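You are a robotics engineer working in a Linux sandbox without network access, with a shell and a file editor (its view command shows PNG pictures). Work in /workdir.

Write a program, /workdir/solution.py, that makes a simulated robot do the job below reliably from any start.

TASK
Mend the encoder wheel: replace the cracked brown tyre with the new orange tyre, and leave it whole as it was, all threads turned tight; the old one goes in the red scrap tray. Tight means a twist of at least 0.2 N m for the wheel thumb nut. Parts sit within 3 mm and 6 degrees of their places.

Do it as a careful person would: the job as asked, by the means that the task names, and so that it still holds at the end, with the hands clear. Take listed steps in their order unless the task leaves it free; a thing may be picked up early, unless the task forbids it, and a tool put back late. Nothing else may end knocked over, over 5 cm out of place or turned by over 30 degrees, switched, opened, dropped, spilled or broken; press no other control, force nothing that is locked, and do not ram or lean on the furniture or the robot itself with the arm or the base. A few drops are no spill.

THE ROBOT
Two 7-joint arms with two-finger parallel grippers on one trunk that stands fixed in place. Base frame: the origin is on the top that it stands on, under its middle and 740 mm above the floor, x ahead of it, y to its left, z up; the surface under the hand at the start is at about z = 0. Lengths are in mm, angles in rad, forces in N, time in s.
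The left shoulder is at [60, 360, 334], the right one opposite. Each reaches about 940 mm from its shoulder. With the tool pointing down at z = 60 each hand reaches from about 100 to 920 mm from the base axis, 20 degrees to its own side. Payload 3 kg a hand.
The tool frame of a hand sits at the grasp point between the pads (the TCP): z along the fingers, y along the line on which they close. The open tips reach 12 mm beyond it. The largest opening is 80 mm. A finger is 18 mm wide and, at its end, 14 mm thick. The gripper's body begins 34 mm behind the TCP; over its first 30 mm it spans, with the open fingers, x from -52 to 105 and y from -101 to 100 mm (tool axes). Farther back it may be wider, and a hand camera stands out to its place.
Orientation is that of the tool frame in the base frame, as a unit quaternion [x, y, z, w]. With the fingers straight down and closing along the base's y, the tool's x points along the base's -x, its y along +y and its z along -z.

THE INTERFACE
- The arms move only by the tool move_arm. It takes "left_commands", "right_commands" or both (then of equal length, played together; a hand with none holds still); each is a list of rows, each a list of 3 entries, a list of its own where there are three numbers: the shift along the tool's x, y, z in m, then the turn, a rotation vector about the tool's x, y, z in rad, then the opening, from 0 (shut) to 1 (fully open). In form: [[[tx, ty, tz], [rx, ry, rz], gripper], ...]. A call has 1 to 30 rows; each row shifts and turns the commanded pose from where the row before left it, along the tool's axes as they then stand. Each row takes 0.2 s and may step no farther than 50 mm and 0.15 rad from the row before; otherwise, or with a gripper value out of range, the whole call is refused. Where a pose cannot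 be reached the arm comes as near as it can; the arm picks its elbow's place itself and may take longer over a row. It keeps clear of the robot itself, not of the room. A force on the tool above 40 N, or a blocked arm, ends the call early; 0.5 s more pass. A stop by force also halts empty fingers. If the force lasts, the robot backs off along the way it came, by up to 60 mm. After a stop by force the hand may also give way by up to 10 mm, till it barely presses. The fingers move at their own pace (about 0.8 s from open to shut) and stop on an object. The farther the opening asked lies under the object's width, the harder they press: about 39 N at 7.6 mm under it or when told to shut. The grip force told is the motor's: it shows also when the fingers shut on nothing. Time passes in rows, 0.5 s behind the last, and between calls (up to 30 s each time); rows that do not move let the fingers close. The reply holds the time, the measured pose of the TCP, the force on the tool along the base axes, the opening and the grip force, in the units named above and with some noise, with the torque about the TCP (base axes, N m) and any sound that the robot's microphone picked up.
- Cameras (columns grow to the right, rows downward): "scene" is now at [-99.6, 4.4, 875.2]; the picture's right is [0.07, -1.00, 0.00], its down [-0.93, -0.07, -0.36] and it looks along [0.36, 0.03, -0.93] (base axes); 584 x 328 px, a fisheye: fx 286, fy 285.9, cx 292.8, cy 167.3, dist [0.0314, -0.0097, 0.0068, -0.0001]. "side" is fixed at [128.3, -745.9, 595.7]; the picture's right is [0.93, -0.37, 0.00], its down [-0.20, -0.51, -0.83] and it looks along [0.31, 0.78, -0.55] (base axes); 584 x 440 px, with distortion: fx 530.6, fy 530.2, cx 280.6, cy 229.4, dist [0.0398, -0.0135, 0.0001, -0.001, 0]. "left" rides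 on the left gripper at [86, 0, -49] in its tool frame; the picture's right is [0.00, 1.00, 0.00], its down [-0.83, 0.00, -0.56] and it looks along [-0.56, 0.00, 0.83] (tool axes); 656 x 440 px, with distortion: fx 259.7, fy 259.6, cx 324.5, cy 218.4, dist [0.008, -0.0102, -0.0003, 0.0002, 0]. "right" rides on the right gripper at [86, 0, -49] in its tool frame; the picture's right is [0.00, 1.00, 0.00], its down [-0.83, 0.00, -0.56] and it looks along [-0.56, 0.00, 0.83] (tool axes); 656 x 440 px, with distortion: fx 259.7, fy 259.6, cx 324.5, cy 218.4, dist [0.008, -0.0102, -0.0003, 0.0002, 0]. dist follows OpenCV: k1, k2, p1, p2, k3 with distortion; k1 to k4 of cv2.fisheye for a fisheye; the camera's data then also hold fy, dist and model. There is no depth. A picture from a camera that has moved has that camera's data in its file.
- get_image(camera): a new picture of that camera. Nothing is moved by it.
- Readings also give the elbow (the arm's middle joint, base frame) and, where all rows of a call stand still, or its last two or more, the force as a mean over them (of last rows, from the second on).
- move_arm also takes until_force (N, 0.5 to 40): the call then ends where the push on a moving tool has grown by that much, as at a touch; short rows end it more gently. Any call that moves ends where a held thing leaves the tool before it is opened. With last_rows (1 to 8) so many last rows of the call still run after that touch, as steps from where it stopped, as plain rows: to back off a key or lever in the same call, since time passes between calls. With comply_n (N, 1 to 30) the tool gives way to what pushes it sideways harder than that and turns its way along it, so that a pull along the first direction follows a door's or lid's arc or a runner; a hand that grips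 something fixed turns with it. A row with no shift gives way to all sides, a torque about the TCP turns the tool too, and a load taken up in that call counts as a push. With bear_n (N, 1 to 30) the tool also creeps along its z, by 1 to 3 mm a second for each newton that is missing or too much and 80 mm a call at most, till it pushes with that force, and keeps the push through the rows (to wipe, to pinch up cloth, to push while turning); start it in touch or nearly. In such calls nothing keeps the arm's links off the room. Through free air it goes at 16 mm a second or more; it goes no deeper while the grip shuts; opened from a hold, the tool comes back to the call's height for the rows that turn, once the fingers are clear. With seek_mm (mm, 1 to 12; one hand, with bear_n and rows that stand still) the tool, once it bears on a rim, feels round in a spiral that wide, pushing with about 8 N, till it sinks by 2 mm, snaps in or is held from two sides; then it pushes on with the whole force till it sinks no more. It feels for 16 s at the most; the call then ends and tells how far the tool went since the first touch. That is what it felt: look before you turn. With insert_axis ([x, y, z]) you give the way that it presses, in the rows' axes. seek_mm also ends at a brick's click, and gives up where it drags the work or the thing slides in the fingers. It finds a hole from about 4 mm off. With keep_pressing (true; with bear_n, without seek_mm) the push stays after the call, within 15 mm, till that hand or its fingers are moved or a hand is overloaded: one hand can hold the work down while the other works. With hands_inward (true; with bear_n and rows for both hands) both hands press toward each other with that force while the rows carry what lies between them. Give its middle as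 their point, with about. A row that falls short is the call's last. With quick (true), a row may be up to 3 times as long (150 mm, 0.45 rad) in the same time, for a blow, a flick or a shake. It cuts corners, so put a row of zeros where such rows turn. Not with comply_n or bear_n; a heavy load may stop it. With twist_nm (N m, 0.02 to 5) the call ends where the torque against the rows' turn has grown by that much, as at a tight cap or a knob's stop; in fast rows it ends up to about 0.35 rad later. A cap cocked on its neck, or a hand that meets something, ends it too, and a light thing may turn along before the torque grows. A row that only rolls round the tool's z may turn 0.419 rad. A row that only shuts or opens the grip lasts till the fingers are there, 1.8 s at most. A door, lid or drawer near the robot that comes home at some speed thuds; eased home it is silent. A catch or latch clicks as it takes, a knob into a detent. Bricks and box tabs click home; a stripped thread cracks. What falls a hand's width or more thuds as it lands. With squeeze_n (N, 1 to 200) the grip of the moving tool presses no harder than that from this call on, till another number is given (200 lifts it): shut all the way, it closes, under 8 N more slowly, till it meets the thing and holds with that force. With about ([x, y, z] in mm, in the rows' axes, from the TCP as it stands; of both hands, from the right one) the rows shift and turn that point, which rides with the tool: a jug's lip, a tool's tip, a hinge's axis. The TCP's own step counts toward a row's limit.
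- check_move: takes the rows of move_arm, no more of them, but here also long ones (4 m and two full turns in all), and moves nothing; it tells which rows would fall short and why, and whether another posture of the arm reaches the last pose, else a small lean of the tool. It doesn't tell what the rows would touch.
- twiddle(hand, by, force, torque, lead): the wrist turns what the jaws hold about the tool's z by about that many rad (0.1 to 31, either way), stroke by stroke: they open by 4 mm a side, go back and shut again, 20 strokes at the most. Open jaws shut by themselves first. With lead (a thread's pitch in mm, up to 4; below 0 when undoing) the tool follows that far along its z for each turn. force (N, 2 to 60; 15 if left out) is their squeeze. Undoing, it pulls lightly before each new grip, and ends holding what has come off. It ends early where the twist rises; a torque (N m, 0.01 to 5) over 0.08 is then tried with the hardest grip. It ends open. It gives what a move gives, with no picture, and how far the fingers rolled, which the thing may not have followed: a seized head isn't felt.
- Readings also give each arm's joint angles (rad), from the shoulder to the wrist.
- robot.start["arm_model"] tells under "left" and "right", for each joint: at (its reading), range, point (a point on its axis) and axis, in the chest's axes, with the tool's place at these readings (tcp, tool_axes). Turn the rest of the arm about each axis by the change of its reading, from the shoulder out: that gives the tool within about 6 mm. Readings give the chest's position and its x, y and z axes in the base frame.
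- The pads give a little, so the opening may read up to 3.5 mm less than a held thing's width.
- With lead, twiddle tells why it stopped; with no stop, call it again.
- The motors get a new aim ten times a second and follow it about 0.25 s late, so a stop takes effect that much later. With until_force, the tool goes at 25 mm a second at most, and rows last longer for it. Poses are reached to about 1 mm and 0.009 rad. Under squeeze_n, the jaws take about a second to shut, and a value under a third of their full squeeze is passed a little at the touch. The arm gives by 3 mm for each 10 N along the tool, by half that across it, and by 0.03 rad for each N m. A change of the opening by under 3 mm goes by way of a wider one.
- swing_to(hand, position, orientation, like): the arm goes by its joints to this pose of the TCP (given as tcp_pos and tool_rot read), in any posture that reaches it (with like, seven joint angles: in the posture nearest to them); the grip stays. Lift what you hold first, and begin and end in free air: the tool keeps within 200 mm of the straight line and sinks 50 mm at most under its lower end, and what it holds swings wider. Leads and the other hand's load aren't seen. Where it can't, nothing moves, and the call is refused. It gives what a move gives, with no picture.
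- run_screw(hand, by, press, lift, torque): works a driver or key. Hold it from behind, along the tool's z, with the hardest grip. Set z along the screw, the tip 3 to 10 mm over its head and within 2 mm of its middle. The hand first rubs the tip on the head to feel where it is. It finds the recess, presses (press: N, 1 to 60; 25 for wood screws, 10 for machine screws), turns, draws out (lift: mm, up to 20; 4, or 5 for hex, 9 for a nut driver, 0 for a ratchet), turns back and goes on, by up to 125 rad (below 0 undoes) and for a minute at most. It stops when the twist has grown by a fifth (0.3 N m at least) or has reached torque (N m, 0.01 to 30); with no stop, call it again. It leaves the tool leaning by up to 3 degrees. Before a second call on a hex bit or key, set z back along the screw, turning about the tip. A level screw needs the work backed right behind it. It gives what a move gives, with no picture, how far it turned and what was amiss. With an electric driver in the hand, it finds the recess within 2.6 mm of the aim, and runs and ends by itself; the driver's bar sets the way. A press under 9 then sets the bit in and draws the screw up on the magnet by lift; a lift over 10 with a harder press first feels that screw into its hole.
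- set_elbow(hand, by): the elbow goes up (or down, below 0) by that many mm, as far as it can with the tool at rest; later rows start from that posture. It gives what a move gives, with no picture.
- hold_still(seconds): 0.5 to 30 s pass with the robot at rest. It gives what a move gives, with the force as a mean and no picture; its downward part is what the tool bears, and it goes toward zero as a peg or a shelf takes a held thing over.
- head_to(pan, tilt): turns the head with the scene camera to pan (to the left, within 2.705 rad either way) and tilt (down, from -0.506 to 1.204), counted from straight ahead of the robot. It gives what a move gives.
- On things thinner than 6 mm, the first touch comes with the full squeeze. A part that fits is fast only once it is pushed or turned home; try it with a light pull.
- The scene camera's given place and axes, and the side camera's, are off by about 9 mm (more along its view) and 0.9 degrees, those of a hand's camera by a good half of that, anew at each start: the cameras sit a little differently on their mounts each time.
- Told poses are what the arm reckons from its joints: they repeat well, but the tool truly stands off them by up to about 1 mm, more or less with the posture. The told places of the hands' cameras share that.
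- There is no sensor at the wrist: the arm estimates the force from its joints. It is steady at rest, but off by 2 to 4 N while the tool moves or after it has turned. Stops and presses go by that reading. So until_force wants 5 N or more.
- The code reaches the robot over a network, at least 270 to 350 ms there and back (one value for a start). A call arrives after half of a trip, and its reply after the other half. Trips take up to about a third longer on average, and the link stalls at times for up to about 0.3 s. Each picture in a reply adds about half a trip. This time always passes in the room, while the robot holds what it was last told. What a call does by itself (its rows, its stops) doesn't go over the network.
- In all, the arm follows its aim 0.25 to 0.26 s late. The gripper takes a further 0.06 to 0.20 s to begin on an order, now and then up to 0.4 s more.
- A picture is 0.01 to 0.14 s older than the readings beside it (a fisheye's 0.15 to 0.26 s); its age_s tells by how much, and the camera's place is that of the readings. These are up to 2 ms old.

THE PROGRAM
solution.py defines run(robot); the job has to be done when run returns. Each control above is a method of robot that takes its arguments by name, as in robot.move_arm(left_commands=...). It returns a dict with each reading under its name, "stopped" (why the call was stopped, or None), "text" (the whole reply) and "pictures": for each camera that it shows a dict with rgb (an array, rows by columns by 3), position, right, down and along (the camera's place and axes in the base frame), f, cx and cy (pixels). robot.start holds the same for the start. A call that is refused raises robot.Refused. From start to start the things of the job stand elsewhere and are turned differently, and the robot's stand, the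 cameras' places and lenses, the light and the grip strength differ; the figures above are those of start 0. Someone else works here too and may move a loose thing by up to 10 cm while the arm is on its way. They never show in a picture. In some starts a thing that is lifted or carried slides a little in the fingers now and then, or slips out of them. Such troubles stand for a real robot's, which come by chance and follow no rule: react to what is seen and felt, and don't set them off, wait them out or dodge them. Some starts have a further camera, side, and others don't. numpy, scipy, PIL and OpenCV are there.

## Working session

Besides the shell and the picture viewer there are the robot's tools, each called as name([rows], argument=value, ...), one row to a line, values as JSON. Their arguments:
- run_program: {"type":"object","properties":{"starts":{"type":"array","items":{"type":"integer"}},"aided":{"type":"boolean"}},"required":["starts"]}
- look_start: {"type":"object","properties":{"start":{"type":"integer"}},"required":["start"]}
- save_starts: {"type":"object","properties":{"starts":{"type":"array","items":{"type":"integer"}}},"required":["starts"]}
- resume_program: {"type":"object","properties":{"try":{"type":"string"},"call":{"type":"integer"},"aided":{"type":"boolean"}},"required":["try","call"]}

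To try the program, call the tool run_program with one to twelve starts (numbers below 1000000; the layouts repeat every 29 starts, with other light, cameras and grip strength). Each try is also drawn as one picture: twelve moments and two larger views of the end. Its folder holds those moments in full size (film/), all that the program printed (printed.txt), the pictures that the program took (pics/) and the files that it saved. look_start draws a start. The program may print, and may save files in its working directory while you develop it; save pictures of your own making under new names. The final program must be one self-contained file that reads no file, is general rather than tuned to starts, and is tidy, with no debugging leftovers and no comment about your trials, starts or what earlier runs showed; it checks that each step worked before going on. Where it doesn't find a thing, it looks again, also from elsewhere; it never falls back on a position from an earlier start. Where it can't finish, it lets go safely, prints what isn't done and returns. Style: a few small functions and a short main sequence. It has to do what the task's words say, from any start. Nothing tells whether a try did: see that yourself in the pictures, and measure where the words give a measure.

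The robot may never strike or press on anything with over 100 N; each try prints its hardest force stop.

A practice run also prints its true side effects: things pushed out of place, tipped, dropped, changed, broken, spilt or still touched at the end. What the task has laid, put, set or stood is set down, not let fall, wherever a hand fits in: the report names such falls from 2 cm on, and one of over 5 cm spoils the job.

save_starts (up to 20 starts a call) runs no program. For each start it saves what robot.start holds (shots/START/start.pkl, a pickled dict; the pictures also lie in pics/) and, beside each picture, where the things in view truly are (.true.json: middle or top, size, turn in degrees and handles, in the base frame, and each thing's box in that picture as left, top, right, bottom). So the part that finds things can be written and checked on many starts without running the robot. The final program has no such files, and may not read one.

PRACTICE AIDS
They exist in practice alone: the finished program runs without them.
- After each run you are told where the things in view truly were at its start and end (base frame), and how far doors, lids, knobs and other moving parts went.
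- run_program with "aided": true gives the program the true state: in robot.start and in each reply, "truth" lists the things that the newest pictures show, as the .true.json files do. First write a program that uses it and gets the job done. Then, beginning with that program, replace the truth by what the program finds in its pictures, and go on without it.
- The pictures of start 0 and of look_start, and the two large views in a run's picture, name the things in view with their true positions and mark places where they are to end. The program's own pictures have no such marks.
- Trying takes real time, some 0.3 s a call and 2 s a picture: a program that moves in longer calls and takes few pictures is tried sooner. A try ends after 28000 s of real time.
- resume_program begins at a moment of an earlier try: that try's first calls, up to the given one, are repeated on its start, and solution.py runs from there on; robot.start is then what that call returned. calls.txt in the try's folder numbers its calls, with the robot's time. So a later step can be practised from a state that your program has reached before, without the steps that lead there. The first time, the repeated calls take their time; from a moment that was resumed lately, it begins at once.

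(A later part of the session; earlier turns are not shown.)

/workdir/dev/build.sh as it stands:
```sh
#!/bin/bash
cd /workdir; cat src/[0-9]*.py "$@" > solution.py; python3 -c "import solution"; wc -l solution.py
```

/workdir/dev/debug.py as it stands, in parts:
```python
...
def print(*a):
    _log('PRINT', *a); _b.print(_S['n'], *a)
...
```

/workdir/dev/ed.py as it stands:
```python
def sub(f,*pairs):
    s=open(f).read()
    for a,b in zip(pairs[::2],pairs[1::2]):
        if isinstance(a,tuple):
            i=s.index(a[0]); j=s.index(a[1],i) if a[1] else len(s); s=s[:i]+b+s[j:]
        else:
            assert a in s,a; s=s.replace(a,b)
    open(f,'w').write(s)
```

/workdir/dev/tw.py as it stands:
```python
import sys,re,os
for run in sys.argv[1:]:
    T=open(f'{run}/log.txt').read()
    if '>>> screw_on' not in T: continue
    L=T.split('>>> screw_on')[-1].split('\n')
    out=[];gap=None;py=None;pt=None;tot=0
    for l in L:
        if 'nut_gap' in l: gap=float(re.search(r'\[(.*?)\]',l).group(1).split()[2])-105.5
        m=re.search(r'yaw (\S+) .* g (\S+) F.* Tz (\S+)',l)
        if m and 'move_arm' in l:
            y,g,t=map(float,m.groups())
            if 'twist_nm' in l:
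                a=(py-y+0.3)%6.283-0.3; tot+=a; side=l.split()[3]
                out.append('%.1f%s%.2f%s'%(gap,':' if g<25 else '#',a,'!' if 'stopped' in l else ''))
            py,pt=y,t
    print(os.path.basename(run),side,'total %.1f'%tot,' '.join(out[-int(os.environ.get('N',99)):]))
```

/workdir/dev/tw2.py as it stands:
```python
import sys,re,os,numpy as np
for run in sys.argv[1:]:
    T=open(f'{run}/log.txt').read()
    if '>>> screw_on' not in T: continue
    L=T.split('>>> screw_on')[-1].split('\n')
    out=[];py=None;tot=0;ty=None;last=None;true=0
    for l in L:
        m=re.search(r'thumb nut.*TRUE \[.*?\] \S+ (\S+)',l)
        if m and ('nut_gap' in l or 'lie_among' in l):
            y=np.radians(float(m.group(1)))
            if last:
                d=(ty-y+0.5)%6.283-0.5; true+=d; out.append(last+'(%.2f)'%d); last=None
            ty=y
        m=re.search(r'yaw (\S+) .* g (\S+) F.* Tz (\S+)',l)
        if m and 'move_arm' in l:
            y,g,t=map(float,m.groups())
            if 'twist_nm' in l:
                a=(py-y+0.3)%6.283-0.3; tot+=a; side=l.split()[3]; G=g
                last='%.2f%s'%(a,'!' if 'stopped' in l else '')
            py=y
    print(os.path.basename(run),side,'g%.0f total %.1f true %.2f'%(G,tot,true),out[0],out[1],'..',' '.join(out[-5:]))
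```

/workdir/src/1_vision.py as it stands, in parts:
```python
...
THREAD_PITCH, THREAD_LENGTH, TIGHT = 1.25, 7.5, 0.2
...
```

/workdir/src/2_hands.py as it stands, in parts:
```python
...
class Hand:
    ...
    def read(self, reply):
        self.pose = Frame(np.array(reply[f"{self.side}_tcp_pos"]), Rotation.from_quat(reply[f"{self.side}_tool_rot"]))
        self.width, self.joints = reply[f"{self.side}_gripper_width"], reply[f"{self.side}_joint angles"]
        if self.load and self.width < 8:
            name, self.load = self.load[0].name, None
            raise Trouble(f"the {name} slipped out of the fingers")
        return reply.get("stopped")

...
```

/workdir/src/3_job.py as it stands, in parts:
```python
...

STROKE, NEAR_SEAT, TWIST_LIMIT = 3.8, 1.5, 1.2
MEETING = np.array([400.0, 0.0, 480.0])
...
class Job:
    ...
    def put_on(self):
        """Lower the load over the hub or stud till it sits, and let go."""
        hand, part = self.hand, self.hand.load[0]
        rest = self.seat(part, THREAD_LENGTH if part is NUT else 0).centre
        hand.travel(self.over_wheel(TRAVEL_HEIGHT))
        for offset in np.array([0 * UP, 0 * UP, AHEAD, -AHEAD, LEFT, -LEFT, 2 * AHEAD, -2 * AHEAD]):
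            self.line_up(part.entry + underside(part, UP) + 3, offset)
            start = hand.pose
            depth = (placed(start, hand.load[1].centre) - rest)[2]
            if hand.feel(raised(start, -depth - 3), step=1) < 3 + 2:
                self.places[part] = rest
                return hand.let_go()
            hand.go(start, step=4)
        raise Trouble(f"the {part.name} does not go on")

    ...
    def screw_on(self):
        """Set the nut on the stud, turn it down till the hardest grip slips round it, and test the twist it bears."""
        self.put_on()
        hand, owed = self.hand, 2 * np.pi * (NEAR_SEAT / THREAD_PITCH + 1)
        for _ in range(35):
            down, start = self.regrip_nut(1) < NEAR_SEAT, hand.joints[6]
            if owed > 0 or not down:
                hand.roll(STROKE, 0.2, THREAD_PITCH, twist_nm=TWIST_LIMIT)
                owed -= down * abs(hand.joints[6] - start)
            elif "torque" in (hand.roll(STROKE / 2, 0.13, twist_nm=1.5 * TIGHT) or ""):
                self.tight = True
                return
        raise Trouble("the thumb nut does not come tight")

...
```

run_program(starts=[126,112,130,131,132,133,134,135], aided=true)

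```text
start 126: the program ran to its end; ended at 771 s after 428 calls; force stops 0; side effects: none; picture: runs/032_start126/film.png
truly, at the start (base frame, mm): new orange tyre middle [188.0, -20.0, 8.0], turned 154.0 degrees; blue side plate middle [270.0, 0.0, 91.0], turned -90.0 degrees; wheel thumb nut middle [270.0, 0.0, 105.0], turned -90.0 degrees; cracked brown tyre middle [270.0, 0.0, 76.0], turned -90.0 degrees; scrap top [320.0, -235.0, 4.0], turned -90.0 degrees; leaflet middle [576.0, 88.0, 133.0], turned -91.0 degrees; red scrap tray middle [320.0, -235.0, 14.0], turned -90.0 degrees; core tube middle [365.0, -515.0, 26.0], turned -90.0 degrees; smooth black tyre middle [385.0, 200.0, 8.0], turned -90.0 degrees; plunger needle middle [295.0, -510.0, 29.0], turned -90.0 degrees
truly, at the end (base frame, mm): new orange tyre middle [270.0, 0.0, 76.0], turned 137.0 degrees; blue side plate middle [270.0, 0.0, 91.0], turned -49.0 degrees; wheel thumb nut middle [270.0, 0.0, 105.0], turned 111.0 degrees; cracked brown tyre middle [317.0, -236.0, 12.0], turned -89.0 degrees; scrap top [320.0, -235.0, 4.0], turned -90.0 degrees; red scrap tray middle [320.0, -235.0, 14.0], turned -90.0 degrees; plunger needle middle [295.0, -510.0, 29.0], turned -90.0 degrees; core tube middle [365.0, -515.0, 26.0], turned -90.0 degrees; small blue seal middle [222.0, -495.0, 4.0], turned -90.0 degrees; plunger needle middle [295.0, -555.0, 29.0], turned -90.0 degrees; needle holder middle [295.0, -555.0, 14.0], turned -90.0 degrees; core tube middle [361.0, -575.0, 26.0], turned -90.0 degrees; small blue seal middle [226.0, -555.0, 4.0], turned -90.0 degrees
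283 Trouble: the thumb nut slipped out of the fingers
428 The wheel has its new tyre, the nut is tight, and the old tyre is in the tray.

start 112: the program ran to its end; ended at 646 s after 381 calls; force stops 0; side effects: none; picture: runs/032_start112/film.png
truly, at the start (base frame, mm): new orange tyre middle [200.0, -40.0, 8.0], turned 88.0 degrees; blue side plate middle [270.0, 50.0, 91.0], turned -90.0 degrees; wheel thumb nut middle [270.0, 50.0, 105.0], turned -90.0 degrees; cracked brown tyre middle [270.0, 50.0, 76.0], turned -90.0 degrees; scrap top [320.0, -185.0, 4.0], turned -90.0 degrees; leaflet middle [583.0, 60.0, 133.0], turned -89.0 degrees; smooth black tyre middle [385.0, 250.0, 8.0], turned -90.0 degrees; core tube middle [365.0, -465.0, 26.0], turned -90.0 degrees; core tube middle [361.0, -525.0, 26.0], turned -90.0 degrees; plunger needle middle [295.0, -460.0, 29.0], turned -90.0 degrees; plunger needle middle [295.0, -505.0, 29.0], turned -90.0 degrees; red scrap tray middle [320.0, -185.0, 14.0], turned -90.0 degrees; core tube middle [365.0, -585.0, 26.0], turned -90.0 degrees
truly, at the end (base frame, mm): new orange tyre middle [270.0, 50.0, 76.0], turned 72.0 degrees; blue side plate middle [270.0, 49.0, 91.0], turned -79.0 degrees; wheel thumb nut middle [270.0, 50.0, 105.0], turned -96.0 degrees; cracked brown tyre middle [318.0, -185.0, 12.0], turned -90.0 degrees; scrap top [320.0, -185.0, 4.0], turned -90.0 degrees; red scrap tray middle [320.0, -185.0, 14.0], turned -90.0 degrees; plunger needle middle [295.0, -460.0, 29.0], turned -90.0 degrees; core tube middle [365.0, -465.0, 26.0], turned -90.0 degrees; small blue seal middle [222.0, -445.0, 4.0], turned -90.0 degrees; plunger needle middle [295.0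, -505.0, 29.0], turned -90.0 degrees; leaflet middle [583.0, 60.0, 133.0], turned -89.0 degrees; needle holder middle [295.0, -505.0, 14.0], turned -90.0 degrees; core tube middle [361.0, -525.0, 26.0], turned -90.0 degrees; small blue seal middle [226.0, -505.0, 4.0], turned -90.0 degrees
381 The wheel has its new tyre, the nut is tight, and the old tyre is in the tray.

start 130: the program ran to its end; ended at 771 s after 427 calls; force stops 0; side effects: none; picture: runs/032_start130/film.png
truly, at the start (base frame, mm): new orange tyre middle [178.0, 125.0, 8.0], turned -176.0 degrees; blue side plate middle [270.0, 0.0, 91.0], turned -90.0 degrees; wheel thumb nut middle [270.0, 0.0, 105.0], turned -90.0 degrees; cracked brown tyre middle [270.0, 0.0, 76.0], turned -90.0 degrees; scrap top [320.0, -235.0, 4.0], turned -90.0 degrees; leaflet middle [539.0, -88.0, 133.0], turned -101.0 degrees; smooth black tyre middle [385.0, 200.0, 8.0], turned -90.0 degrees
truly, at the end (base frame, mm): new orange tyre middle [270.0, 0.0, 76.0], turned -163.0 degrees; blue side plate middle [270.0, 0.0, 91.0], turned -64.0 degrees; wheel thumb nut middle [270.0, 0.0, 105.0], turned 143.0 degrees; cracked brown tyre middle [321.0, -235.0, 12.0], turned -90.0 degrees; scrap top [320.0, -235.0, 4.0], turned -90.0 degrees; red scrap tray middle [320.0, -235.0, 14.0], turned -90.0 degrees; leaflet middle [539.0, -88.0, 133.0], turned -101.0 degrees; core tube middle [365.0, -515.0, 26.0], turned -90.0 degrees; needle holder middle [295.0, -555.0, 14.0], turned -90.0 degrees; core tube middle [361.0, -575.0, 26.0], turned -90.0 degrees; small blue seal middle [226.0, -555.0, 4.0], turned -90.0 degrees; plunger needle middle [295.0, -600.0, 29.0], turned -90.0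 degrees
427 The wheel has its new tyre, the nut is tight, and the old tyre is in the tray.

start 131: the program ran to its end; ended at 744 s after 412 calls; force stops 0; side effects: none; picture: runs/032_start131/film.png
truly, at the start (base frame, mm): new orange tyre middle [116.0, 125.0, 8.0], turned -54.0 degrees; blue side plate middle [270.0, 50.0, 91.0], turned -90.0 degrees; wheel thumb nut middle [270.0, 50.0, 105.0], turned -90.0 degrees; cracked brown tyre middle [270.0, 50.0, 76.0], turned -90.0 degrees; scrap top [320.0, -185.0, 4.0], turned -90.0 degrees; leaflet middle [562.0, 18.0, 133.0], turned -96.0 degrees; red scrap tray middle [320.0, -185.0, 14.0], turned -90.0 degrees; smooth black tyre middle [385.0, 250.0, 8.0], turned -90.0 degrees
truly, at the end (base frame, mm): new orange tyre middle [270.0, 50.0, 76.0], turned 48.0 degrees; blue side plate middle [270.0, 50.0, 91.0], turned -73.0 degrees; wheel thumb nut middle [270.0, 50.0, 105.0], turned 162.0 degrees; cracked brown tyre middle [319.0, -185.0, 12.0], turned -90.0 degrees; scrap top [320.0, -185.0, 4.0], turned -90.0 degrees; red scrap tray middle [320.0, -185.0, 14.0], turned -90.0 degrees; leaflet middle [562.0, 18.0, 133.0], turned -96.0 degrees; plunger needle middle [295.0, -460.0, 29.0], turned -90.0 degrees; core tube middle [365.0, -465.0, 26.0], turned -90.0 degrees; small blue seal middle [222.0, -445.0, 4.0], turned -90.0 degrees; plunger needle middle [295.0, -505.0, 29.0], turned -90.0 degrees; needle holder middle [295.0, -505.0, 14.0], turned -90.0 degrees; core tube middle [361.0, -525.0, 26.0], turned -90.0 degrees; small blue seal middle [226.0, -505.0, 4.0], turned -90.0 degrees
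412 The wheel has its new tyre, the nut is tight, and the old tyre is in the tray.

start 132: the program ran to its end; ended at 719 s after 386 calls; force stops 0; side effects: none; picture: runs/032_start132/film.png
truly, at the start (base frame, mm): new orange tyre middle [229.0, 274.0, 8.0], turned 115.0 degrees; blue side plate middle [270.0, 50.0, 91.0], turned -90.0 degrees; wheel thumb nut middle [270.0, 50.0, 105.0], turned -90.0 degrees; cracked brown tyre middle [270.0, 50.0, 76.0], turned -90.0 degrees; scrap top [320.0, -185.0, 4.0], turned -90.0 degrees; leaflet middle [579.0, -32.0, 133.0], turned -92.0 degrees; smooth black tyre middle [385.0, 250.0, 8.0], turned -90.0 degrees; red scrap tray middle [320.0, -185.0, 14.0], turned -90.0 degrees
truly, at the end (base frame, mm): new orange tyre middle [270.0, 50.0, 76.0], turned -21.0 degrees; blue side plate middle [270.0, 50.0, 91.0], turned -93.0 degrees; wheel thumb nut middle [270.0, 50.0, 105.0], turned -31.0 degrees; cracked brown tyre middle [318.0, -185.0, 12.0], turned -90.0 degrees; scrap top [320.0, -185.0, 4.0], turned -90.0 degrees; red scrap tray middle [320.0, -185.0, 14.0], turned -90.0 degrees; leaflet middle [579.0, -32.0, 133.0], turned -92.0 degrees; plunger needle middle [295.0, -460.0, 29.0], turned -90.0 degrees; core tube middle [365.0, -465.0, 26.0], turned -90.0 degrees; small blue seal middle [222.0, -445.0, 4.0], turned -90.0 degrees; plunger needle middle [295.0, -505.0, 29.0], turned -90.0 degrees; needle holder middle [295.0, -505.0, 14.0], turned -90.0 degrees; core tube middle [361.0, -525.0, 26.0], turned -90.0 degrees; small blue seal middle [226.0, -505.0, 4.0], turned -90.0 degrees; plunger needle middle [295.0, -550.0, 29.0], turned -90.0 degrees
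386 The wheel has its new tyre, the nut is tight, and the old tyre is in the tray.

start 133: the program ran to its end; ended at 826 s after 465 calls; force stops 0; side effects: none; picture: runs/032_start133/film.png
truly, at the start (base frame, mm): new orange tyre middle [135.0, 250.0, 8.0], turned -122.0 degrees; blue side plate middle [270.0, -50.0, 91.0], turned -90.0 degrees; wheel thumb nut middle [270.0, -50.0, 105.0], turned -90.0 degrees; cracked brown tyre middle [270.0, -50.0, 76.0], turned -90.0 degrees; scrap top [320.0, -285.0, 4.0], turned -90.0 degrees; leaflet middle [573.0, 20.0, 133.0], turned -93.0 degrees; smooth black tyre middle [385.0, 150.0, 8.0], turned -90.0 degrees; red scrap tray middle [320.0, -285.0, 14.0], turned -90.0 degrees; core tube middle [365.0, -565.0, 26.0], turned -90.0 degrees; core tube middle [361.0, -625.0, 26.0], turned -90.0 degrees
truly, at the end (base frame, mm): new orange tyre middle [270.0, -50.0, 76.0], turned 79.0 degrees; blue side plate middle [270.0, -50.0, 91.0], turned -85.0 degrees; wheel thumb nut middle [270.0, -50.0, 105.0], turned -66.0 degrees; cracked brown tyre middle [319.0, -286.0, 12.0], turned -90.0 degrees; scrap top [320.0, -285.0, 4.0], turned -90.0 degrees; red scrap tray middle [320.0, -285.0, 14.0], turned -90.0 degrees; core tube middle [365.0, -565.0, 26.0], turned -90.0 degrees; small blue seal middle [222.0, -545.0, 4.0], turned -90.0 degrees; plunger needle middle [295.0, -605.0, 29.0], turned -90.0 degrees; needle holder middle [295.0, -605.0, 14.0], turned -90.0 degrees; core tube middle [361.0, -625.0, 26.0], turned -90.0 degrees; small blue seal middle [226.0, -605.0, 4.0], turned -90.0 degrees; plunger needle middle [295.0, -650.0, 29.0], turned -90.0 degrees
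465 The wheel has its new tyre, the nut is tight, and the old tyre is in the tray.

start 134: the program ran to its end; ended at 984 s after 531 calls; force stops 0; side effects: none; picture: runs/032_start134/film.png
truly, at the start (base frame, mm): new orange tyre middle [115.0, 123.0, 8.0], turned 105.0 degrees; blue side plate middle [220.0, 50.0, 91.0], turned -90.0 degrees; wheel thumb nut middle [220.0, 50.0, 105.0], turned -90.0 degrees; cracked brown tyre middle [220.0, 50.0, 76.0], turned -90.0 degrees; scrap top [270.0, -185.0, 4.0], turned -90.0 degrees; leaflet middle [520.0, 107.0, 133.0], turned -87.0 degrees; smooth black tyre middle [335.0, 250.0, 8.0], turned -90.0 degrees; red scrap tray middle [270.0, -185.0, 14.0], turned -90.0 degrees
truly, at the end (base frame, mm): new orange tyre middle [220.0, 50.0, 76.0], turned 104.0 degrees; blue side plate middle [220.0, 50.0, 91.0], turned 156.0 degrees; wheel thumb nut middle [220.0, 50.0, 105.0], turned 79.0 degrees; cracked brown tyre middle [269.0, -186.0, 12.0], turned -90.0 degrees; scrap top [270.0, -185.0, 4.0], turned -90.0 degrees; red scrap tray middle [270.0, -185.0, 14.0], turned -90.0 degrees; plunger needle middle [245.0, -460.0, 29.0], turned -90.0 degrees; core tube middle [315.0, -465.0, 26.0], turned -90.0 degrees; small blue seal middle [172.0, -445.0, 4.0], turned -90.0 degrees; plunger needle middle [245.0, -505.0, 29.0], turned -90.0 degrees; needle holder middle [245.0, -505.0, 14.0], turned -90.0 degrees; leaflet middle [520.0, 107.0, 133.0], turned -87.0 degrees; core tube middle [311.0, -525.0, 26.0], turned -90.0 degrees; small blue seal middle [176.0, -505.0, 4.0], turned -90.0 degrees
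293 Trouble: the side plate slipped out of the fingers
531 The wheel has its new tyre, the nut is tight, and the old tyre is in the tray.

start 135: the program ran to its end; ended at 684 s after 377 calls; force stops 0; side effects: none; picture: runs/032_start135/film.png
truly, at the start (base frame, mm): new orange tyre middle [151.0, 177.0, 8.0], turned 123.0 degrees; blue side plate middle [270.0, 50.0, 91.0], turned -90.0 degrees; wheel thumb nut middle [270.0, 50.0, 105.0], turned -90.0 degrees; cracked brown tyre middle [270.0, 50.0, 76.0], turned -90.0 degrees; scrap top [320.0, -185.0, 4.0], turned -90.0 degrees; leaflet middle [529.0, 59.0, 133.0], turned -90.0 degrees; smooth black tyre middle [385.0, 250.0, 8.0], turned -90.0 degrees
truly, at the end (base frame, mm): new orange tyre middle [270.0, 50.0, 76.0], turned 16.0 degrees; blue side plate middle [269.0, 50.0, 91.0], turned 162.0 degrees; wheel thumb nut middle [270.0, 50.0, 105.0], turned -44.0 degrees; cracked brown tyre middle [317.0, -185.0, 12.0], turned -90.0 degrees; scrap top [320.0, -185.0, 4.0], turned -90.0 degrees; red scrap tray middle [320.0, -185.0, 14.0], turned -90.0 degrees; plunger needle middle [295.0, -460.0, 29.0], turned -90.0 degrees; leaflet middle [529.0, 59.0, 133.0], turned -90.0 degrees; core tube middle [365.0, -465.0, 26.0], turned -90.0 degrees; small blue seal middle [222.0, -445.0, 4.0], turned -90.0 degrees; plunger needle middle [295.0, -505.0, 29.0], turned -90.0 degrees; needle holder middle [295.0, -505.0, 14.0], turned -90.0 degrees; core tube middle [361.0, -525.0, 26.0], turned -90.0 degrees; small blue seal middle [226.0, -505.0, 4.0], turned -90.0 degrees
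121 Trouble: the thumb nut slipped out of the fingers
377 The wheel has its new tyre, the nut is tight, and the old tyre is in the tray.
```

```bash
cd /workdir; sed -i 's/out\[-5:\]/out[-7:]/' dev/tw2.py; python3 dev/tw2.py runs/032*; N=8 python3 dev/tw.py runs/032*; python3 - <<'E'
import re,glob,numpy as np
g=[]
for f in sorted(glob.glob('/workdir/runs/0[23]*/log.txt')):
    T=open(f).read()
    if '>>> unscrew' not in T or 'is tight' not in T: continue
    G=lambda s:[float(re.search(r'\[(.*?)\]',l).group(1).split()[2])-105.5 for l in s.split('\n') if 'nut_gap' in l]
    g.append((G(T.split('>>> unscrew')[1])[0],G(T.split('>>> screw_on')[-1])[-1]))
g=np.array(g); print(len(g),np.sort(g[:,0]).round(1),np.sort(g[:,1]).round(1))
E
```

```text
032_start112 l g37 total 51.3 true 39.25 3.80(3.79) 3.81(3.68) .. 3.80(3.68) 3.80(3.80) 2.02!(1.64) 3.63!(0.07) 3.79(0.05) 3.79(0.03) 0.02!(0.00)
032_start126 l g45 total 51.7 true 39.25 3.81(3.79) 3.80(3.75) .. 2.25!(1.99) 1.90!(0.10) 1.95!(0.03) 1.96!(0.02) 1.98!(0.02) 3.59!(0.03) 0.03!(0.00)
032_start130 r g49 total 49.4 true 39.06 3.80(3.73) 3.81(3.79) .. 3.79(3.65) 3.80(3.67) 3.80(3.77) 3.80(1.78) 3.79(0.02) 3.79(0.03) 0.01!(0.00)
032_start131 r g45 total 53.4 true 39.32 3.80(3.79) 3.80(3.72) .. 3.79(3.67) 3.80(3.65) 3.79(2.48) 3.79(0.03) 3.79(0.03) 3.79(0.02) 0.16!(0.00)
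032_start132 r g46 total 49.4 true 39.27 3.79(3.87) 3.80(3.68) .. 3.80(3.80) 3.79(3.80) 3.80(3.80) 3.79(1.78) 3.79(0.03) 3.79(0.03) -0.01!(0.02)
032_start133 r g43 total 46.0 true 39.37 3.80(3.84) 3.80(3.82) .. 3.80(3.80) 3.79(3.77) 3.79(3.79) 3.79(3.80) 3.79(1.38) 3.80(0.03) 0.36!(0.00)
032_start134 r g38 total 49.6 true 39.01 3.80(3.82) 3.80(3.79) .. 3.80(3.72) 3.80(3.67) 3.80(3.77) 3.79(1.41) 3.80(0.03) 3.80(0.03) 0.22!(0.00)
032_start135 r g41 total 49.6 true 39.25 3.80(3.79) 3.81(3.82) .. 3.79(3.73) 3.80(3.68) 3.79(3.79) 3.79(1.45) 3.79(0.02) 3.79(0.03) 0.24!(0.00)
032_start112 l total 51.3 2.7:3.80 2.2:3.80 1.5#3.80 0.6#2.02! 0.5#3.63! 0.4#3.79 0.3#3.79 0.5#0.02!
032_start126 l total 51.7 1.3#3.80 0.4#2.25! -0.1#1.90! -0.2#1.95! -0.1#1.96! -0.0#1.98! -0.0#3.59! -0.1#0.03!
032_start130 r total 49.4 3.3:3.80 2.4:3.79 2.0:3.80 1.1#3.80 0.3#3.80 0.2#3.79 0.2#3.79 0.2#0.01!
032_start131 r total 53.4 3.2:3.81 2.7:3.79 2.0:3.80 1.2#3.79 0.7#3.79 0.8#3.79 0.5#3.79 0.5#0.16!
032_start132 r total 49.4 3.4:3.80 2.6:3.80 2.0:3.79 1.0#3.80 0.6#3.79 -0.2#3.79 0.1#3.79 0.3#-0.01!
032_start133 r total 46.0 3.7:3.80 2.9:3.80 2.5:3.79 1.4#3.79 0.9#3.79 -0.0#3.79 0.1#3.80 0.1#0.36!
032_start134 r total 49.6 3.4:3.80 2.7:3.80 1.8:3.80 1.3#3.80 0.5#3.79 -0.0#3.80 0.2#3.80 0.2#0.22!
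032_start135 r total 49.6 3.2:3.80 2.5:3.79 2.2:3.80 1.3#3.79 0.6#3.79 0.1#3.79 0.1#3.79 0.0#0.24!
41 [0.1 0.2 0.2 0.3 0.3 0.3 0.3 0.3 0.3 0.4 0.4 0.4 0.4 0.4 0.4 0.4 0.4 0.5
 0.5 0.5 0.5 0.6 0.6 0.6 0.6 0.6 0.6 0.7 0.7 0.7 0.7 0.7 0.8 0.8 0.8 0.8
 0.8 0.9 0.9 1.  1.3] [-0.4 -0.3 -0.3 -0.2 -0.2 -0.1 -0.1 -0.   0.   0.   0.   0.   0.   0.1
  0.1  0.1  0.1  0.1  0.1  0.1  0.1  0.2  0.2  0.2  0.2  0.2  0.2  0.2
  0.3  0.3  0.3  0.3  0.3  0.5  0.5  0.5  0.5  0.6  0.6  0.7  0.7]
```

```bash
cd /workdir && python3 - <<'E'
import sys; sys.path.insert(0,'dev')
from ed import sub
sub('src/3_job.py', 'STROKE, NEAR_SEAT, TWIST_LIMIT = 3.8, 1.5, 1.2', 'STROKE, NEAR_SEAT, TWIST_LIMIT = 3.8, 2.0, 1.2', '(NEAR_SEAT / THREAD_PITCH + 1)', '(NEAR_SEAT / THREAD_PITCH + 0.75)', 'step=1) < 3 + 2:', 'step=1) < 5:')
E
dev/build.sh dev/debug.py
```

```text
1159 solution.py
```

run_program(starts=[203,204,205,206,209,210,211,215,226,229,230,231])

```text
start 203: the program ran to its end; ended at 772 s after 451 calls; force stops 0; side effects: none; picture: runs/033_start203/film.png
truly, at the start (base frame, mm): new orange tyre middle [249.0, 198.0, 8.0], turned 84.0 degrees; blue side plate middle [270.0, -50.0, 91.0], turned -90.0 degrees; wheel thumb nut middle [270.0, -50.0, 105.0], turned -90.0 degrees; cracked brown tyre middle [270.0, -50.0, 76.0], turned -90.0 degrees; scrap top [320.0, -285.0, 4.0], turned -90.0 degrees; leaflet middle [532.0, -114.0, 133.0], turned -84.0 degrees; smooth black tyre middle [385.0, 150.0, 8.0], turned -90.0 degrees; red scrap tray middle [320.0, -285.0, 14.0], turned -90.0 degrees
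truly, at the end (base frame, mm): new orange tyre middle [270.0, -50.0, 76.0], turned 82.0 degrees; blue side plate middle [270.0, -50.0, 91.0], turned -91.0 degrees; wheel thumb nut middle [270.0, -50.0, 105.0], turned 122.0 degrees; cracked brown tyre middle [318.0, -284.0, 12.0], turned -89.0 degrees; scrap top [320.0, -285.0, 4.0], turned -90.0 degrees; red scrap tray middle [320.0, -285.0, 14.0], turned -90.0 degrees; leaflet middle [532.0, -114.0, 133.0], turned -84.0 degrees; plunger needle middle [295.0, -560.0, 29.0], turned -90.0 degrees; core tube middle [365.0, -565.0, 26.0], turned -90.0 degrees; small blue seal middle [222.0, -545.0, 4.0], turned -90.0 degrees; plunger needle middle [295.0, -605.0, 29.0], turned -90.0 degrees; needle holder middle [295.0, -605.0, 14.0], turned -90.0 degrees; core tube middle [361.0, -625.0, 26.0], turned -90.0 degrees; small blue seal middle [226.0, -605.0, 4.0], turned -90.0 degrees
451 The wheel has its new tyre, the nut is tight, and the old tyre is in the tray.

start 204: the program ran to its end; ended at 845 s after 477 calls; force stops 0; side effects: none; picture: runs/033_start204/film.png
truly, at the start (base frame, mm): new orange tyre middle [270.0, 131.0, 8.0], turned -165.0 degrees; blue side plate middle [270.0, -150.0, 91.0], turned -90.0 degrees; wheel thumb nut middle [270.0, -150.0, 105.0], turned -90.0 degrees; cracked brown tyre middle [270.0, -150.0, 76.0], turned -90.0 degrees; scrap top [374.0, -74.0, 4.0], turned -91.0 degrees; leaflet middle [548.0, -183.0, 133.0], turned -90.0 degrees; smooth black tyre middle [385.0, 50.0, 8.0], turned -90.0 degrees; red scrap tray middle [374.0, -74.0, 14.0], turned -91.0 degrees
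truly, at the end (base frame, mm): new orange tyre middle [269.0, -150.0, 76.0], turned 86.0 degrees; blue side plate middle [269.0, -150.0, 91.0], turned 98.0 degrees; wheel thumb nut middle [270.0, -150.0, 105.0], turned -149.0 degrees; cracked brown tyre middle [385.0, -73.0, 12.0], turned -89.0 degrees; scrap top [374.0, -74.0, 4.0], turned -91.0 degrees; red scrap tray middle [374.0, -74.0, 14.0], turned -91.0 degrees; leaflet middle [548.0, -183.0, 133.0], turned -90.0 degrees; smooth black tyre middle [385.0, 50.0, 8.0], turned -90.0 degrees
117 Trouble: the thumb nut slipped out of the fingers
209 Trouble: the new tyre has moved
302 Trouble: the side plate slipped out of the fingers
477 The wheel has its new tyre, the nut is tight, and the old tyre is in the tray.

start 205: the program ran to its end; ended at 707 s after 397 calls; force stops 0; side effects: none; picture: runs/033_start205/film.png
truly, at the start (base frame, mm): new orange tyre middle [336.0, 208.0, 8.0], turned 110.0 degrees; blue side plate middle [220.0, 150.0, 91.0], turned -90.0 degrees; wheel thumb nut middle [220.0, 150.0, 105.0], turned -90.0 degrees; cracked brown tyre middle [220.0, 150.0, 76.0], turned -90.0 degrees; scrap top [270.0, -85.0, 4.0], turned -90.0 degrees; leaflet middle [520.0, 254.0, 133.0], turned -88.0 degrees; smooth black tyre middle [335.0, 350.0, 8.0], turned -90.0 degrees; red scrap tray middle [270.0, -85.0, 14.0], turned -90.0 degrees
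truly, at the end (base frame, mm): new orange tyre middle [220.0, 150.0, 76.0], turned -117.0 degrees; blue side plate middle [220.0, 150.0, 91.0], turned -19.0 degrees; wheel thumb nut middle [220.0, 150.0, 105.0], turned -61.0 degrees; cracked brown tyre middle [269.0, -85.0, 12.0], turned -90.0 degrees; scrap top [270.0, -85.0, 4.0], turned -90.0 degrees; red scrap tray middle [270.0, -85.0, 14.0], turned -90.0 degrees; plunger needle middle [245.0, -360.0, 29.0], turned -90.0 degrees; core tube middle [315.0, -365.0, 26.0], turned -90.0 degrees; small blue seal middle [172.0, -345.0, 4.0], turned -90.0 degrees; plunger needle middle [245.0, -405.0, 29.0], turned -90.0 degrees; needle holder middle [245.0, -405.0, 14.0], turned -90.0 degrees; core tube middle [311.0, -425.0, 26.0], turned -90.0 degrees; small blue seal middle [176.0, -405.0, 4.0], turned -90.0 degrees
397 The wheel has its new tyre, the nut is tight, and the old tyre is in the tray.

start 206: the program ran to its end; ended at 803 s after 459 calls; force stops 0; side effects: none; picture: runs/033_start206/film.png
truly, at the start (base frame, mm): new orange tyre middle [68.0, 198.0, 8.0], turned 93.0 degrees; blue side plate middle [220.0, 100.0, 91.0], turned -90.0 degrees; wheel thumb nut middle [220.0, 100.0, 105.0], turned -90.0 degrees; cracked brown tyre middle [220.0, 100.0, 76.0], turned -90.0 degrees; scrap top [270.0, -135.0, 4.0], turned -90.0 degrees; leaflet middle [489.0, 208.0, 133.0], turned -91.0 degrees; smooth black tyre middle [335.0, 300.0, 8.0], turned -90.0 degrees; red scrap tray middle [270.0, -135.0, 14.0], turned -90.0 degrees
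truly, at the end (base frame, mm): new orange tyre middle [220.0, 100.0, 76.0], turned 16.0 degrees; blue side plate middle [219.0, 100.0, 91.0], turned 12.0 degrees; wheel thumb nut middle [220.0, 100.0, 105.0], turned 32.0 degrees; cracked brown tyre middle [269.0, -135.0, 12.0], turned -90.0 degrees; scrap top [270.0, -135.0, 4.0], turned -90.0 degrees; red scrap tray middle [270.0, -135.0, 14.0], turned -90.0 degrees; plunger needle middle [245.0, -410.0, 29.0], turned -90.0 degrees; core tube middle [315.0, -415.0, 26.0], turned -90.0 degrees; small blue seal middle [172.0, -395.0, 4.0], turned -90.0 degrees; plunger needle middle [245.0, -455.0, 29.0], turned -90.0 degrees; needle holder middle [245.0, -455.0, 14.0], turned -90.0 degrees; core tube middle [311.0, -475.0, 26.0], turned -90.0 degrees; small blue seal middle [176.0, -455.0, 4.0], turned -90.0 degrees
459 The wheel has its new tyre, the nut is tight, and the old tyre is in the tray.

start 209: the program ran to its end; ended at 887 s after 480 calls; force stops 0; side effects: none; picture: runs/033_start209/film.png
truly, at the start (base frame, mm): new orange tyre middle [234.0, 198.0, 8.0], turned 41.0 degrees; blue side plate middle [220.0, 50.0, 91.0], turned -90.0 degrees; wheel thumb nut middle [220.0, 50.0, 105.0], turned -90.0 degrees; cracked brown tyre middle [220.0, 50.0, 76.0], turned -90.0 degrees; scrap top [270.0, -185.0, 4.0], turned -90.0 degrees; leaflet middle [478.0, -48.0, 133.0], turned -87.0 degrees; smooth black tyre middle [335.0, 250.0, 8.0], turned -90.0 degrees; red scrap tray middle [270.0, -185.0, 14.0], turned -90.0 degrees
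truly, at the end (base frame, mm): new orange tyre middle [220.0, 50.0, 76.0], turned -6.0 degrees; blue side plate middle [220.0, 50.0, 91.0], turned -33.0 degrees; wheel thumb nut middle [220.0, 50.0, 105.0], turned -39.0 degrees; cracked brown tyre middle [267.0, -186.0, 12.0], turned -90.0 degrees; scrap top [270.0, -185.0, 4.0], turned -90.0 degrees; red scrap tray middle [270.0, -185.0, 14.0], turned -90.0 degrees; leaflet middle [478.0, -48.0, 133.0], turned -87.0 degrees; core tube middle [315.0, -465.0, 26.0], turned -90.0 degrees; needle holder middle [245.0, -505.0, 14.0], turned -90.0 degrees; core tube middle [311.0, -525.0, 26.0], turned -90.0 degrees
480 The wheel has its new tyre, the nut is tight, and the old tyre is in the tray.

start 210: the program ran to its end; ended at 864 s after 481 calls; force stops 1, the hardest at 40 N; side effects: none; picture: runs/033_start210/film.png
truly, at the start (base frame, mm): new orange tyre middle [138.0, 184.0, 8.0], turned -109.0 degrees; blue side plate middle [270.0, -50.0, 91.0], turned -90.0 degrees; wheel thumb nut middle [270.0, -50.0, 105.0], turned -90.0 degrees; cracked brown tyre middle [270.0, -50.0, 76.0], turned -90.0 degrees; scrap top [320.0, -285.0, 4.0], turned -90.0 degrees; leaflet middle [540.0, -27.0, 133.0], turned -86.0 degrees; red scrap tray middle [320.0, -285.0, 14.0], turned -90.0 degrees; smooth black tyre middle [385.0, 150.0, 8.0], turned -90.0 degrees; core tube middle [365.0, -565.0, 26.0], turned -90.0 degrees; plunger needle middle [295.0, -560.0, 29.0], turned -90.0 degrees
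truly, at the end (base frame, mm): new orange tyre middle [270.0, -50.0, 76.0], turned 54.0 degrees; blue side plate middle [270.0, -50.0, 91.0], turned -138.0 degrees; wheel thumb nut middle [270.0, -50.0, 105.0], turned -16.0 degrees; cracked brown tyre middle [320.0, -286.0, 12.0], turned -90.0 degrees; scrap top [320.0, -285.0, 4.0], turned -90.0 degrees; red scrap tray middle [320.0, -285.0, 14.0], turned -90.0 degrees; plunger needle middle [295.0, -560.0, 29.0], turned -90.0 degrees; core tube middle [365.0, -565.0, 26.0], turned -90.0 degrees; leaflet middle [540.0, -27.0, 133.0], turned -86.0 degrees; small blue seal middle [222.0, -545.0, 4.0], turned -90.0 degrees; plunger needle middle [295.0, -605.0, 29.0], turned -90.0 degrees; needle holder middle [295.0, -605.0, 14.0], turned -90.0 degrees; core tube middle [361.0, -625.0, 26.0], turned -90.0 degrees; small blue seal middle [226.0, -605.0, 4.0], turned -90.0 degrees; plunger needle middle [295.0, -650.0, 29.0], turned -90.0 degrees
481 The wheel has its new tyre, the nut is tight, and the old tyre is in the tray.

start 211: the program ran to its end; ended at 743 s after 472 calls; force stops 0; side effects: none; picture: runs/033_start211/film.png
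truly, at the start (base frame, mm): new orange tyre middle [307.0, 384.0, 8.0], turned -11.0 degrees; blue side plate middle [220.0, 100.0, 91.0], turned -90.0 degrees; wheel thumb nut middle [220.0, 100.0, 105.0], turned -90.0 degrees; cracked brown tyre middle [220.0, 100.0, 76.0], turned -90.0 degrees; scrap top [270.0, -135.0, 4.0], turned -90.0 degrees; leaflet middle [521.0, 19.0, 133.0], turned -92.0 degrees; smooth black tyre middle [335.0, 300.0, 8.0], turned -90.0 degrees; red scrap tray middle [270.0, -135.0, 14.0], turned -90.0 degrees
truly, at the end (base frame, mm): new orange tyre middle [220.0, 100.0, 76.0], turned -88.0 degrees; blue side plate middle [220.0, 100.0, 91.0], turned 163.0 degrees; wheel thumb nut middle [220.0, 100.0, 105.0], turned 142.0 degrees; cracked brown tyre middle [269.0, -135.0, 12.0], turned -90.0 degrees; scrap top [270.0, -135.0, 4.0], turned -90.0 degrees; red scrap tray middle [270.0, -135.0, 14.0], turned -90.0 degrees; leaflet middle [521.0, 19.0, 133.0], turned -92.0 degrees; plunger needle middle [245.0, -410.0, 29.0], turned -90.0 degrees; core tube middle [315.0, -415.0, 26.0], turned -90.0 degrees; small blue seal middle [172.0, -395.0, 4.0], turned -90.0 degrees; plunger needle middle [245.0, -455.0, 29.0], turned -90.0 degrees; needle holder middle [245.0, -455.0, 14.0], turned -90.0 degrees; core tube middle [311.0, -475.0, 26.0], turned -90.0 degrees; small blue seal middle [176.0, -455.0, 4.0], turned -90.0 degrees
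472 The wheel has its new tyre, the nut is tight, and the old tyre is in the tray.

start 215: the program ran to its end; ended at 821 s after 451 calls; force stops 0; side effects: none; picture: runs/033_start215/film.png
truly, at the start (base frame, mm): new orange tyre middle [313.0, -77.0, 8.0], turned 122.0 degrees; blue side plate middle [220.0, 0.0, 91.0], turned -90.0 degrees; wheel thumb nut middle [220.0, 0.0, 105.0], turned -90.0 degrees; cracked brown tyre middle [220.0, 0.0, 76.0], turned -90.0 degrees; scrap top [270.0, -235.0, 4.0], turned -90.0 degrees; leaflet middle [500.0, -58.0, 133.0], turned -89.0 degrees; core tube middle [315.0, -515.0, 26.0], turned -90.0 degrees; smooth black tyre middle [335.0, 200.0, 8.0], turned -90.0 degrees; red scrap tray middle [270.0, -235.0, 14.0], turned -90.0 degrees; plunger needle middle [245.0, -510.0, 29.0], turned -90.0 degrees; core tube middle [311.0, -575.0, 26.0], turned -90.0 degrees; plunger needle middle [245.0, -555.0, 29.0], turned -90.0 degrees; needle holder middle [245.0, -555.0, 14.0], turned -90.0 degrees; plunger needle middle [245.0, -600.0, 29.0], turned -90.0 degrees; core tube middle [315.0, -635.0, 26.0], turned -90.0 degrees; small blue seal middle [172.0, -495.0, 4.0], turned -90.0 degrees
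truly, at the end (base frame, mm): new orange tyre middle [220.0, 0.0, 76.0], turned -14.0 degrees; blue side plate middle [220.0, 1.0, 91.0], turned -91.0 degrees; wheel thumb nut middle [220.0, 0.0, 105.0], turned 57.0 degrees; cracked brown tyre middle [269.0, -235.0, 12.0], turned -90.0 degrees; scrap top [270.0, -235.0, 4.0], turned -90.0 degrees; red scrap tray middle [270.0, -235.0, 14.0], turned -90.0 degrees; leaflet middle [500.0, -58.0, 133.0], turned -89.0 degrees; plunger needle middle [245.0, -510.0, 29.0], turned -90.0 degrees; core tube middle [315.0, -515.0, 26.0], turned -90.0 degrees; small blue seal middle [172.0, -495.0, 4.0], turned -90.0 degrees; plunger needle middle [245.0, -555.0, 29.0], turned -90.0 degrees; needle holder middle [245.0, -555.0, 14.0], turned -90.0 degrees; core tube middle [311.0, -575.0, 26.0], turned -90.0 degrees; small blue seal middle [176.0, -555.0, 4.0], turned -90.0 degrees
451 The wheel has its new tyre, the nut is tight, and the old tyre is in the tray.

start 226: the program ran to its end; ended at 746 s after 409 calls; force stops 0; side effects: none; picture: runs/033_start226/film.png
truly, at the start (base frame, mm): new orange tyre middle [109.0, 97.0, 8.0], turned 89.0 degrees; blue side plate middle [270.0, 50.0, 91.0], turned -90.0 degrees; wheel thumb nut middle [270.0, 50.0, 105.0], turned -90.0 degrees; cracked brown tyre middle [270.0, 50.0, 76.0], turned -90.0 degrees; scrap top [320.0, -185.0, 4.0], turned -90.0 degrees; smooth black tyre middle [385.0, 250.0, 8.0], turned -90.0 degrees; leaflet middle [571.0, -9.0, 133.0], turned -94.0 degrees; red scrap tray middle [320.0, -185.0, 14.0], turned -90.0 degrees; core tube middle [365.0, -465.0, 26.0], turned -90.0 degrees
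truly, at the end (base frame, mm): new orange tyre middle [270.0, 50.0, 76.0], turned -153.0 degrees; blue side plate middle [269.0, 50.0, 91.0], turned 156.0 degrees; wheel thumb nut middle [270.0, 50.0, 105.0], turned 2.0 degrees; cracked brown tyre middle [317.0, -184.0, 12.0], turned -90.0 degrees; scrap top [320.0, -185.0, 4.0], turned -90.0 degrees; red scrap tray middle [320.0, -185.0, 14.0], turned -90.0 degrees; leaflet middle [571.0, -9.0, 133.0], turned -94.0 degrees; plunger needle middle [295.0, -460.0, 29.0], turned -90.0 degrees; core tube middle [365.0, -465.0, 26.0], turned -90.0 degrees; small blue seal middle [222.0, -445.0, 4.0], turned -90.0 degrees; plunger needle middle [295.0, -505.0, 29.0], turned -90.0 degrees; needle holder middle [295.0, -505.0, 14.0], turned -90.0 degrees; core tube middle [361.0, -525.0, 26.0], turned -90.0 degrees; small blue seal middle [226.0, -505.0, 4.0], turned -90.0 degrees; plunger needle middle [295.0, -550.0, 29.0], turned -90.0 degrees
278 Trouble: the thumb nut slipped out of the fingers
409 The wheel has its new tyre, the nut is tight, and the old tyre is in the tray.

start 229: the program ran to its end; ended at 845 s after 475 calls; force stops 0; side effects: none; picture: runs/033_start229/film.png
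truly, at the start (base frame, mm): new orange tyre middle [152.0, 264.0, 8.0], turned -99.0 degrees; blue side plate middle [170.0, 50.0, 91.0], turned -90.0 degrees; wheel thumb nut middle [170.0, 50.0, 105.0], turned -90.0 degrees; cracked brown tyre middle [170.0, 50.0, 76.0], turned -90.0 degrees; scrap top [220.0, -185.0, 4.0], turned -90.0 degrees; leaflet middle [483.0, 49.0, 133.0], turned -91.0 degrees; smooth black tyre middle [285.0, 250.0, 8.0], turned -90.0 degrees; red scrap tray middle [220.0, -185.0, 14.0], turned -90.0 degrees
truly, at the end (base frame, mm): new orange tyre middle [170.0, 50.0, 76.0], turned 74.0 degrees; blue side plate middle [170.0, 50.0, 91.0], turned 13.0 degrees; wheel thumb nut middle [170.0, 50.0, 105.0], turned -30.0 degrees; cracked brown tyre middle [219.0, -186.0, 12.0], turned -90.0 degrees; scrap top [220.0, -185.0, 4.0], turned -90.0 degrees; red scrap tray middle [220.0, -185.0, 14.0], turned -90.0 degrees; core tube middle [265.0, -465.0, 26.0], turned -90.0 degrees; leaflet middle [483.0, 49.0, 133.0], turned -91.0 degrees; needle holder middle [195.0, -505.0, 14.0], turned -90.0 degrees; core tube middle [261.0, -525.0, 26.0], turned -90.0 degrees; plunger needle middle [195.0, -550.0, 29.0], turned -90.0 degrees
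475 The wheel has its new tyre, the nut is tight, and the old tyre is in the tray.

start 230: the program ran to its end; ended at 794 s after 431 calls; force stops 0; side effects: none; picture: runs/033_start230/film.png
truly, at the start (base frame, mm): new orange tyre middle [292.0, 269.0, 8.0], turned -3.0 degrees; blue side plate middle [270.0, 50.0, 91.0], turned -90.0 degrees; wheel thumb nut middle [270.0, 50.0, 105.0], turned -90.0 degrees; cracked brown tyre middle [270.0, 50.0, 76.0], turned -90.0 degrees; scrap top [320.0, -185.0, 4.0], turned -90.0 degrees; leaflet middle [572.0, 92.0, 133.0], turned -87.0 degrees; red scrap tray middle [320.0, -185.0, 14.0], turned -90.0 degrees; smooth black tyre middle [385.0, 250.0, 8.0], turned -90.0 degrees
truly, at the end (base frame, mm): new orange tyre middle [269.0, 50.0, 76.0], turned -95.0 degrees; blue side plate middle [270.0, 50.0, 91.0], turned 176.0 degrees; wheel thumb nut middle [270.0, 50.0, 105.0], turned -87.0 degrees; cracked brown tyre middle [319.0, -185.0, 12.0], turned -89.0 degrees; scrap top [320.0, -185.0, 4.0], turned -90.0 degrees; red scrap tray middle [320.0, -185.0, 14.0], turned -90.0 degrees; plunger needle middle [295.0, -460.0, 29.0], turned -90.0 degrees; core tube middle [365.0, -465.0, 26.0], turned -90.0 degrees; small blue seal middle [222.0, -445.0, 4.0], turned -90.0 degrees; plunger needle middle [295.0, -505.0, 29.0], turned -90.0 degrees; leaflet middle [572.0, 92.0, 133.0], turned -87.0 degrees; needle holder middle [295.0, -505.0, 14.0], turned -90.0 degrees; core tube middle [361.0, -525.0, 26.0], turned -90.0 degrees; small blue seal middle [226.0, -505.0, 4.0], turned -90.0 degrees; plunger needle middle [295.0, -550.0, 29.0], turned -90.0 degrees
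431 The wheel has its new tyre, the nut is tight, and the old tyre is in the tray.

start 231: the program ran to its end; ended at 1257 s after 1231 calls; force stops 0; side effects: none; picture: runs/033_start231/film.png
truly, at the start (base frame, mm): new orange tyre middle [220.0, 338.0, 8.0], turned 117.0 degrees; blue side plate middle [270.0, 150.0, 91.0], turned -90.0 degrees; wheel thumb nut middle [270.0, 150.0, 105.0], turned -90.0 degrees; cracked brown tyre middle [270.0, 150.0, 76.0], turned -90.0 degrees; scrap top [320.0, -85.0, 4.0], turned -90.0 degrees; leaflet middle [560.0, 88.0, 133.0], turned -92.0 degrees; red scrap tray middle [320.0, -85.0, 14.0], turned -90.0 degrees; smooth black tyre middle [385.0, 350.0, 8.0], turned -90.0 degrees
truly, at the end (base frame, mm): new orange tyre middle [270.0, 150.0, 76.0], turned 135.0 degrees; blue side plate middle [320.0, 288.0, 7.0], turned 150.0 degrees; wheel thumb nut middle [224.0, 16.0, 8.0], turned -56.0 degrees; cracked brown tyre middle [318.0, -84.0, 12.0], turned -90.0 degrees; scrap top [320.0, -85.0, 4.0], turned -90.0 degrees; smooth black tyre middle [385.0, 350.0, 8.0], turned -90.0 degrees; red scrap tray middle [320.0, -85.0, 14.0], turned -90.0 degrees; leaflet middle [560.0, 88.0, 133.0], turned -92.0 degrees
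1053 Trouble: the right hand did not get to [299. 330. 151.]: out of reach
1156 Trouble: the new tyre has moved
1230 Stopped: too many troubles with the new tyre. Not done: put on the new tyre; put back the side plate; screw the thumb nut tight; see that the old tyre is still in the tray; move the hands clear
```

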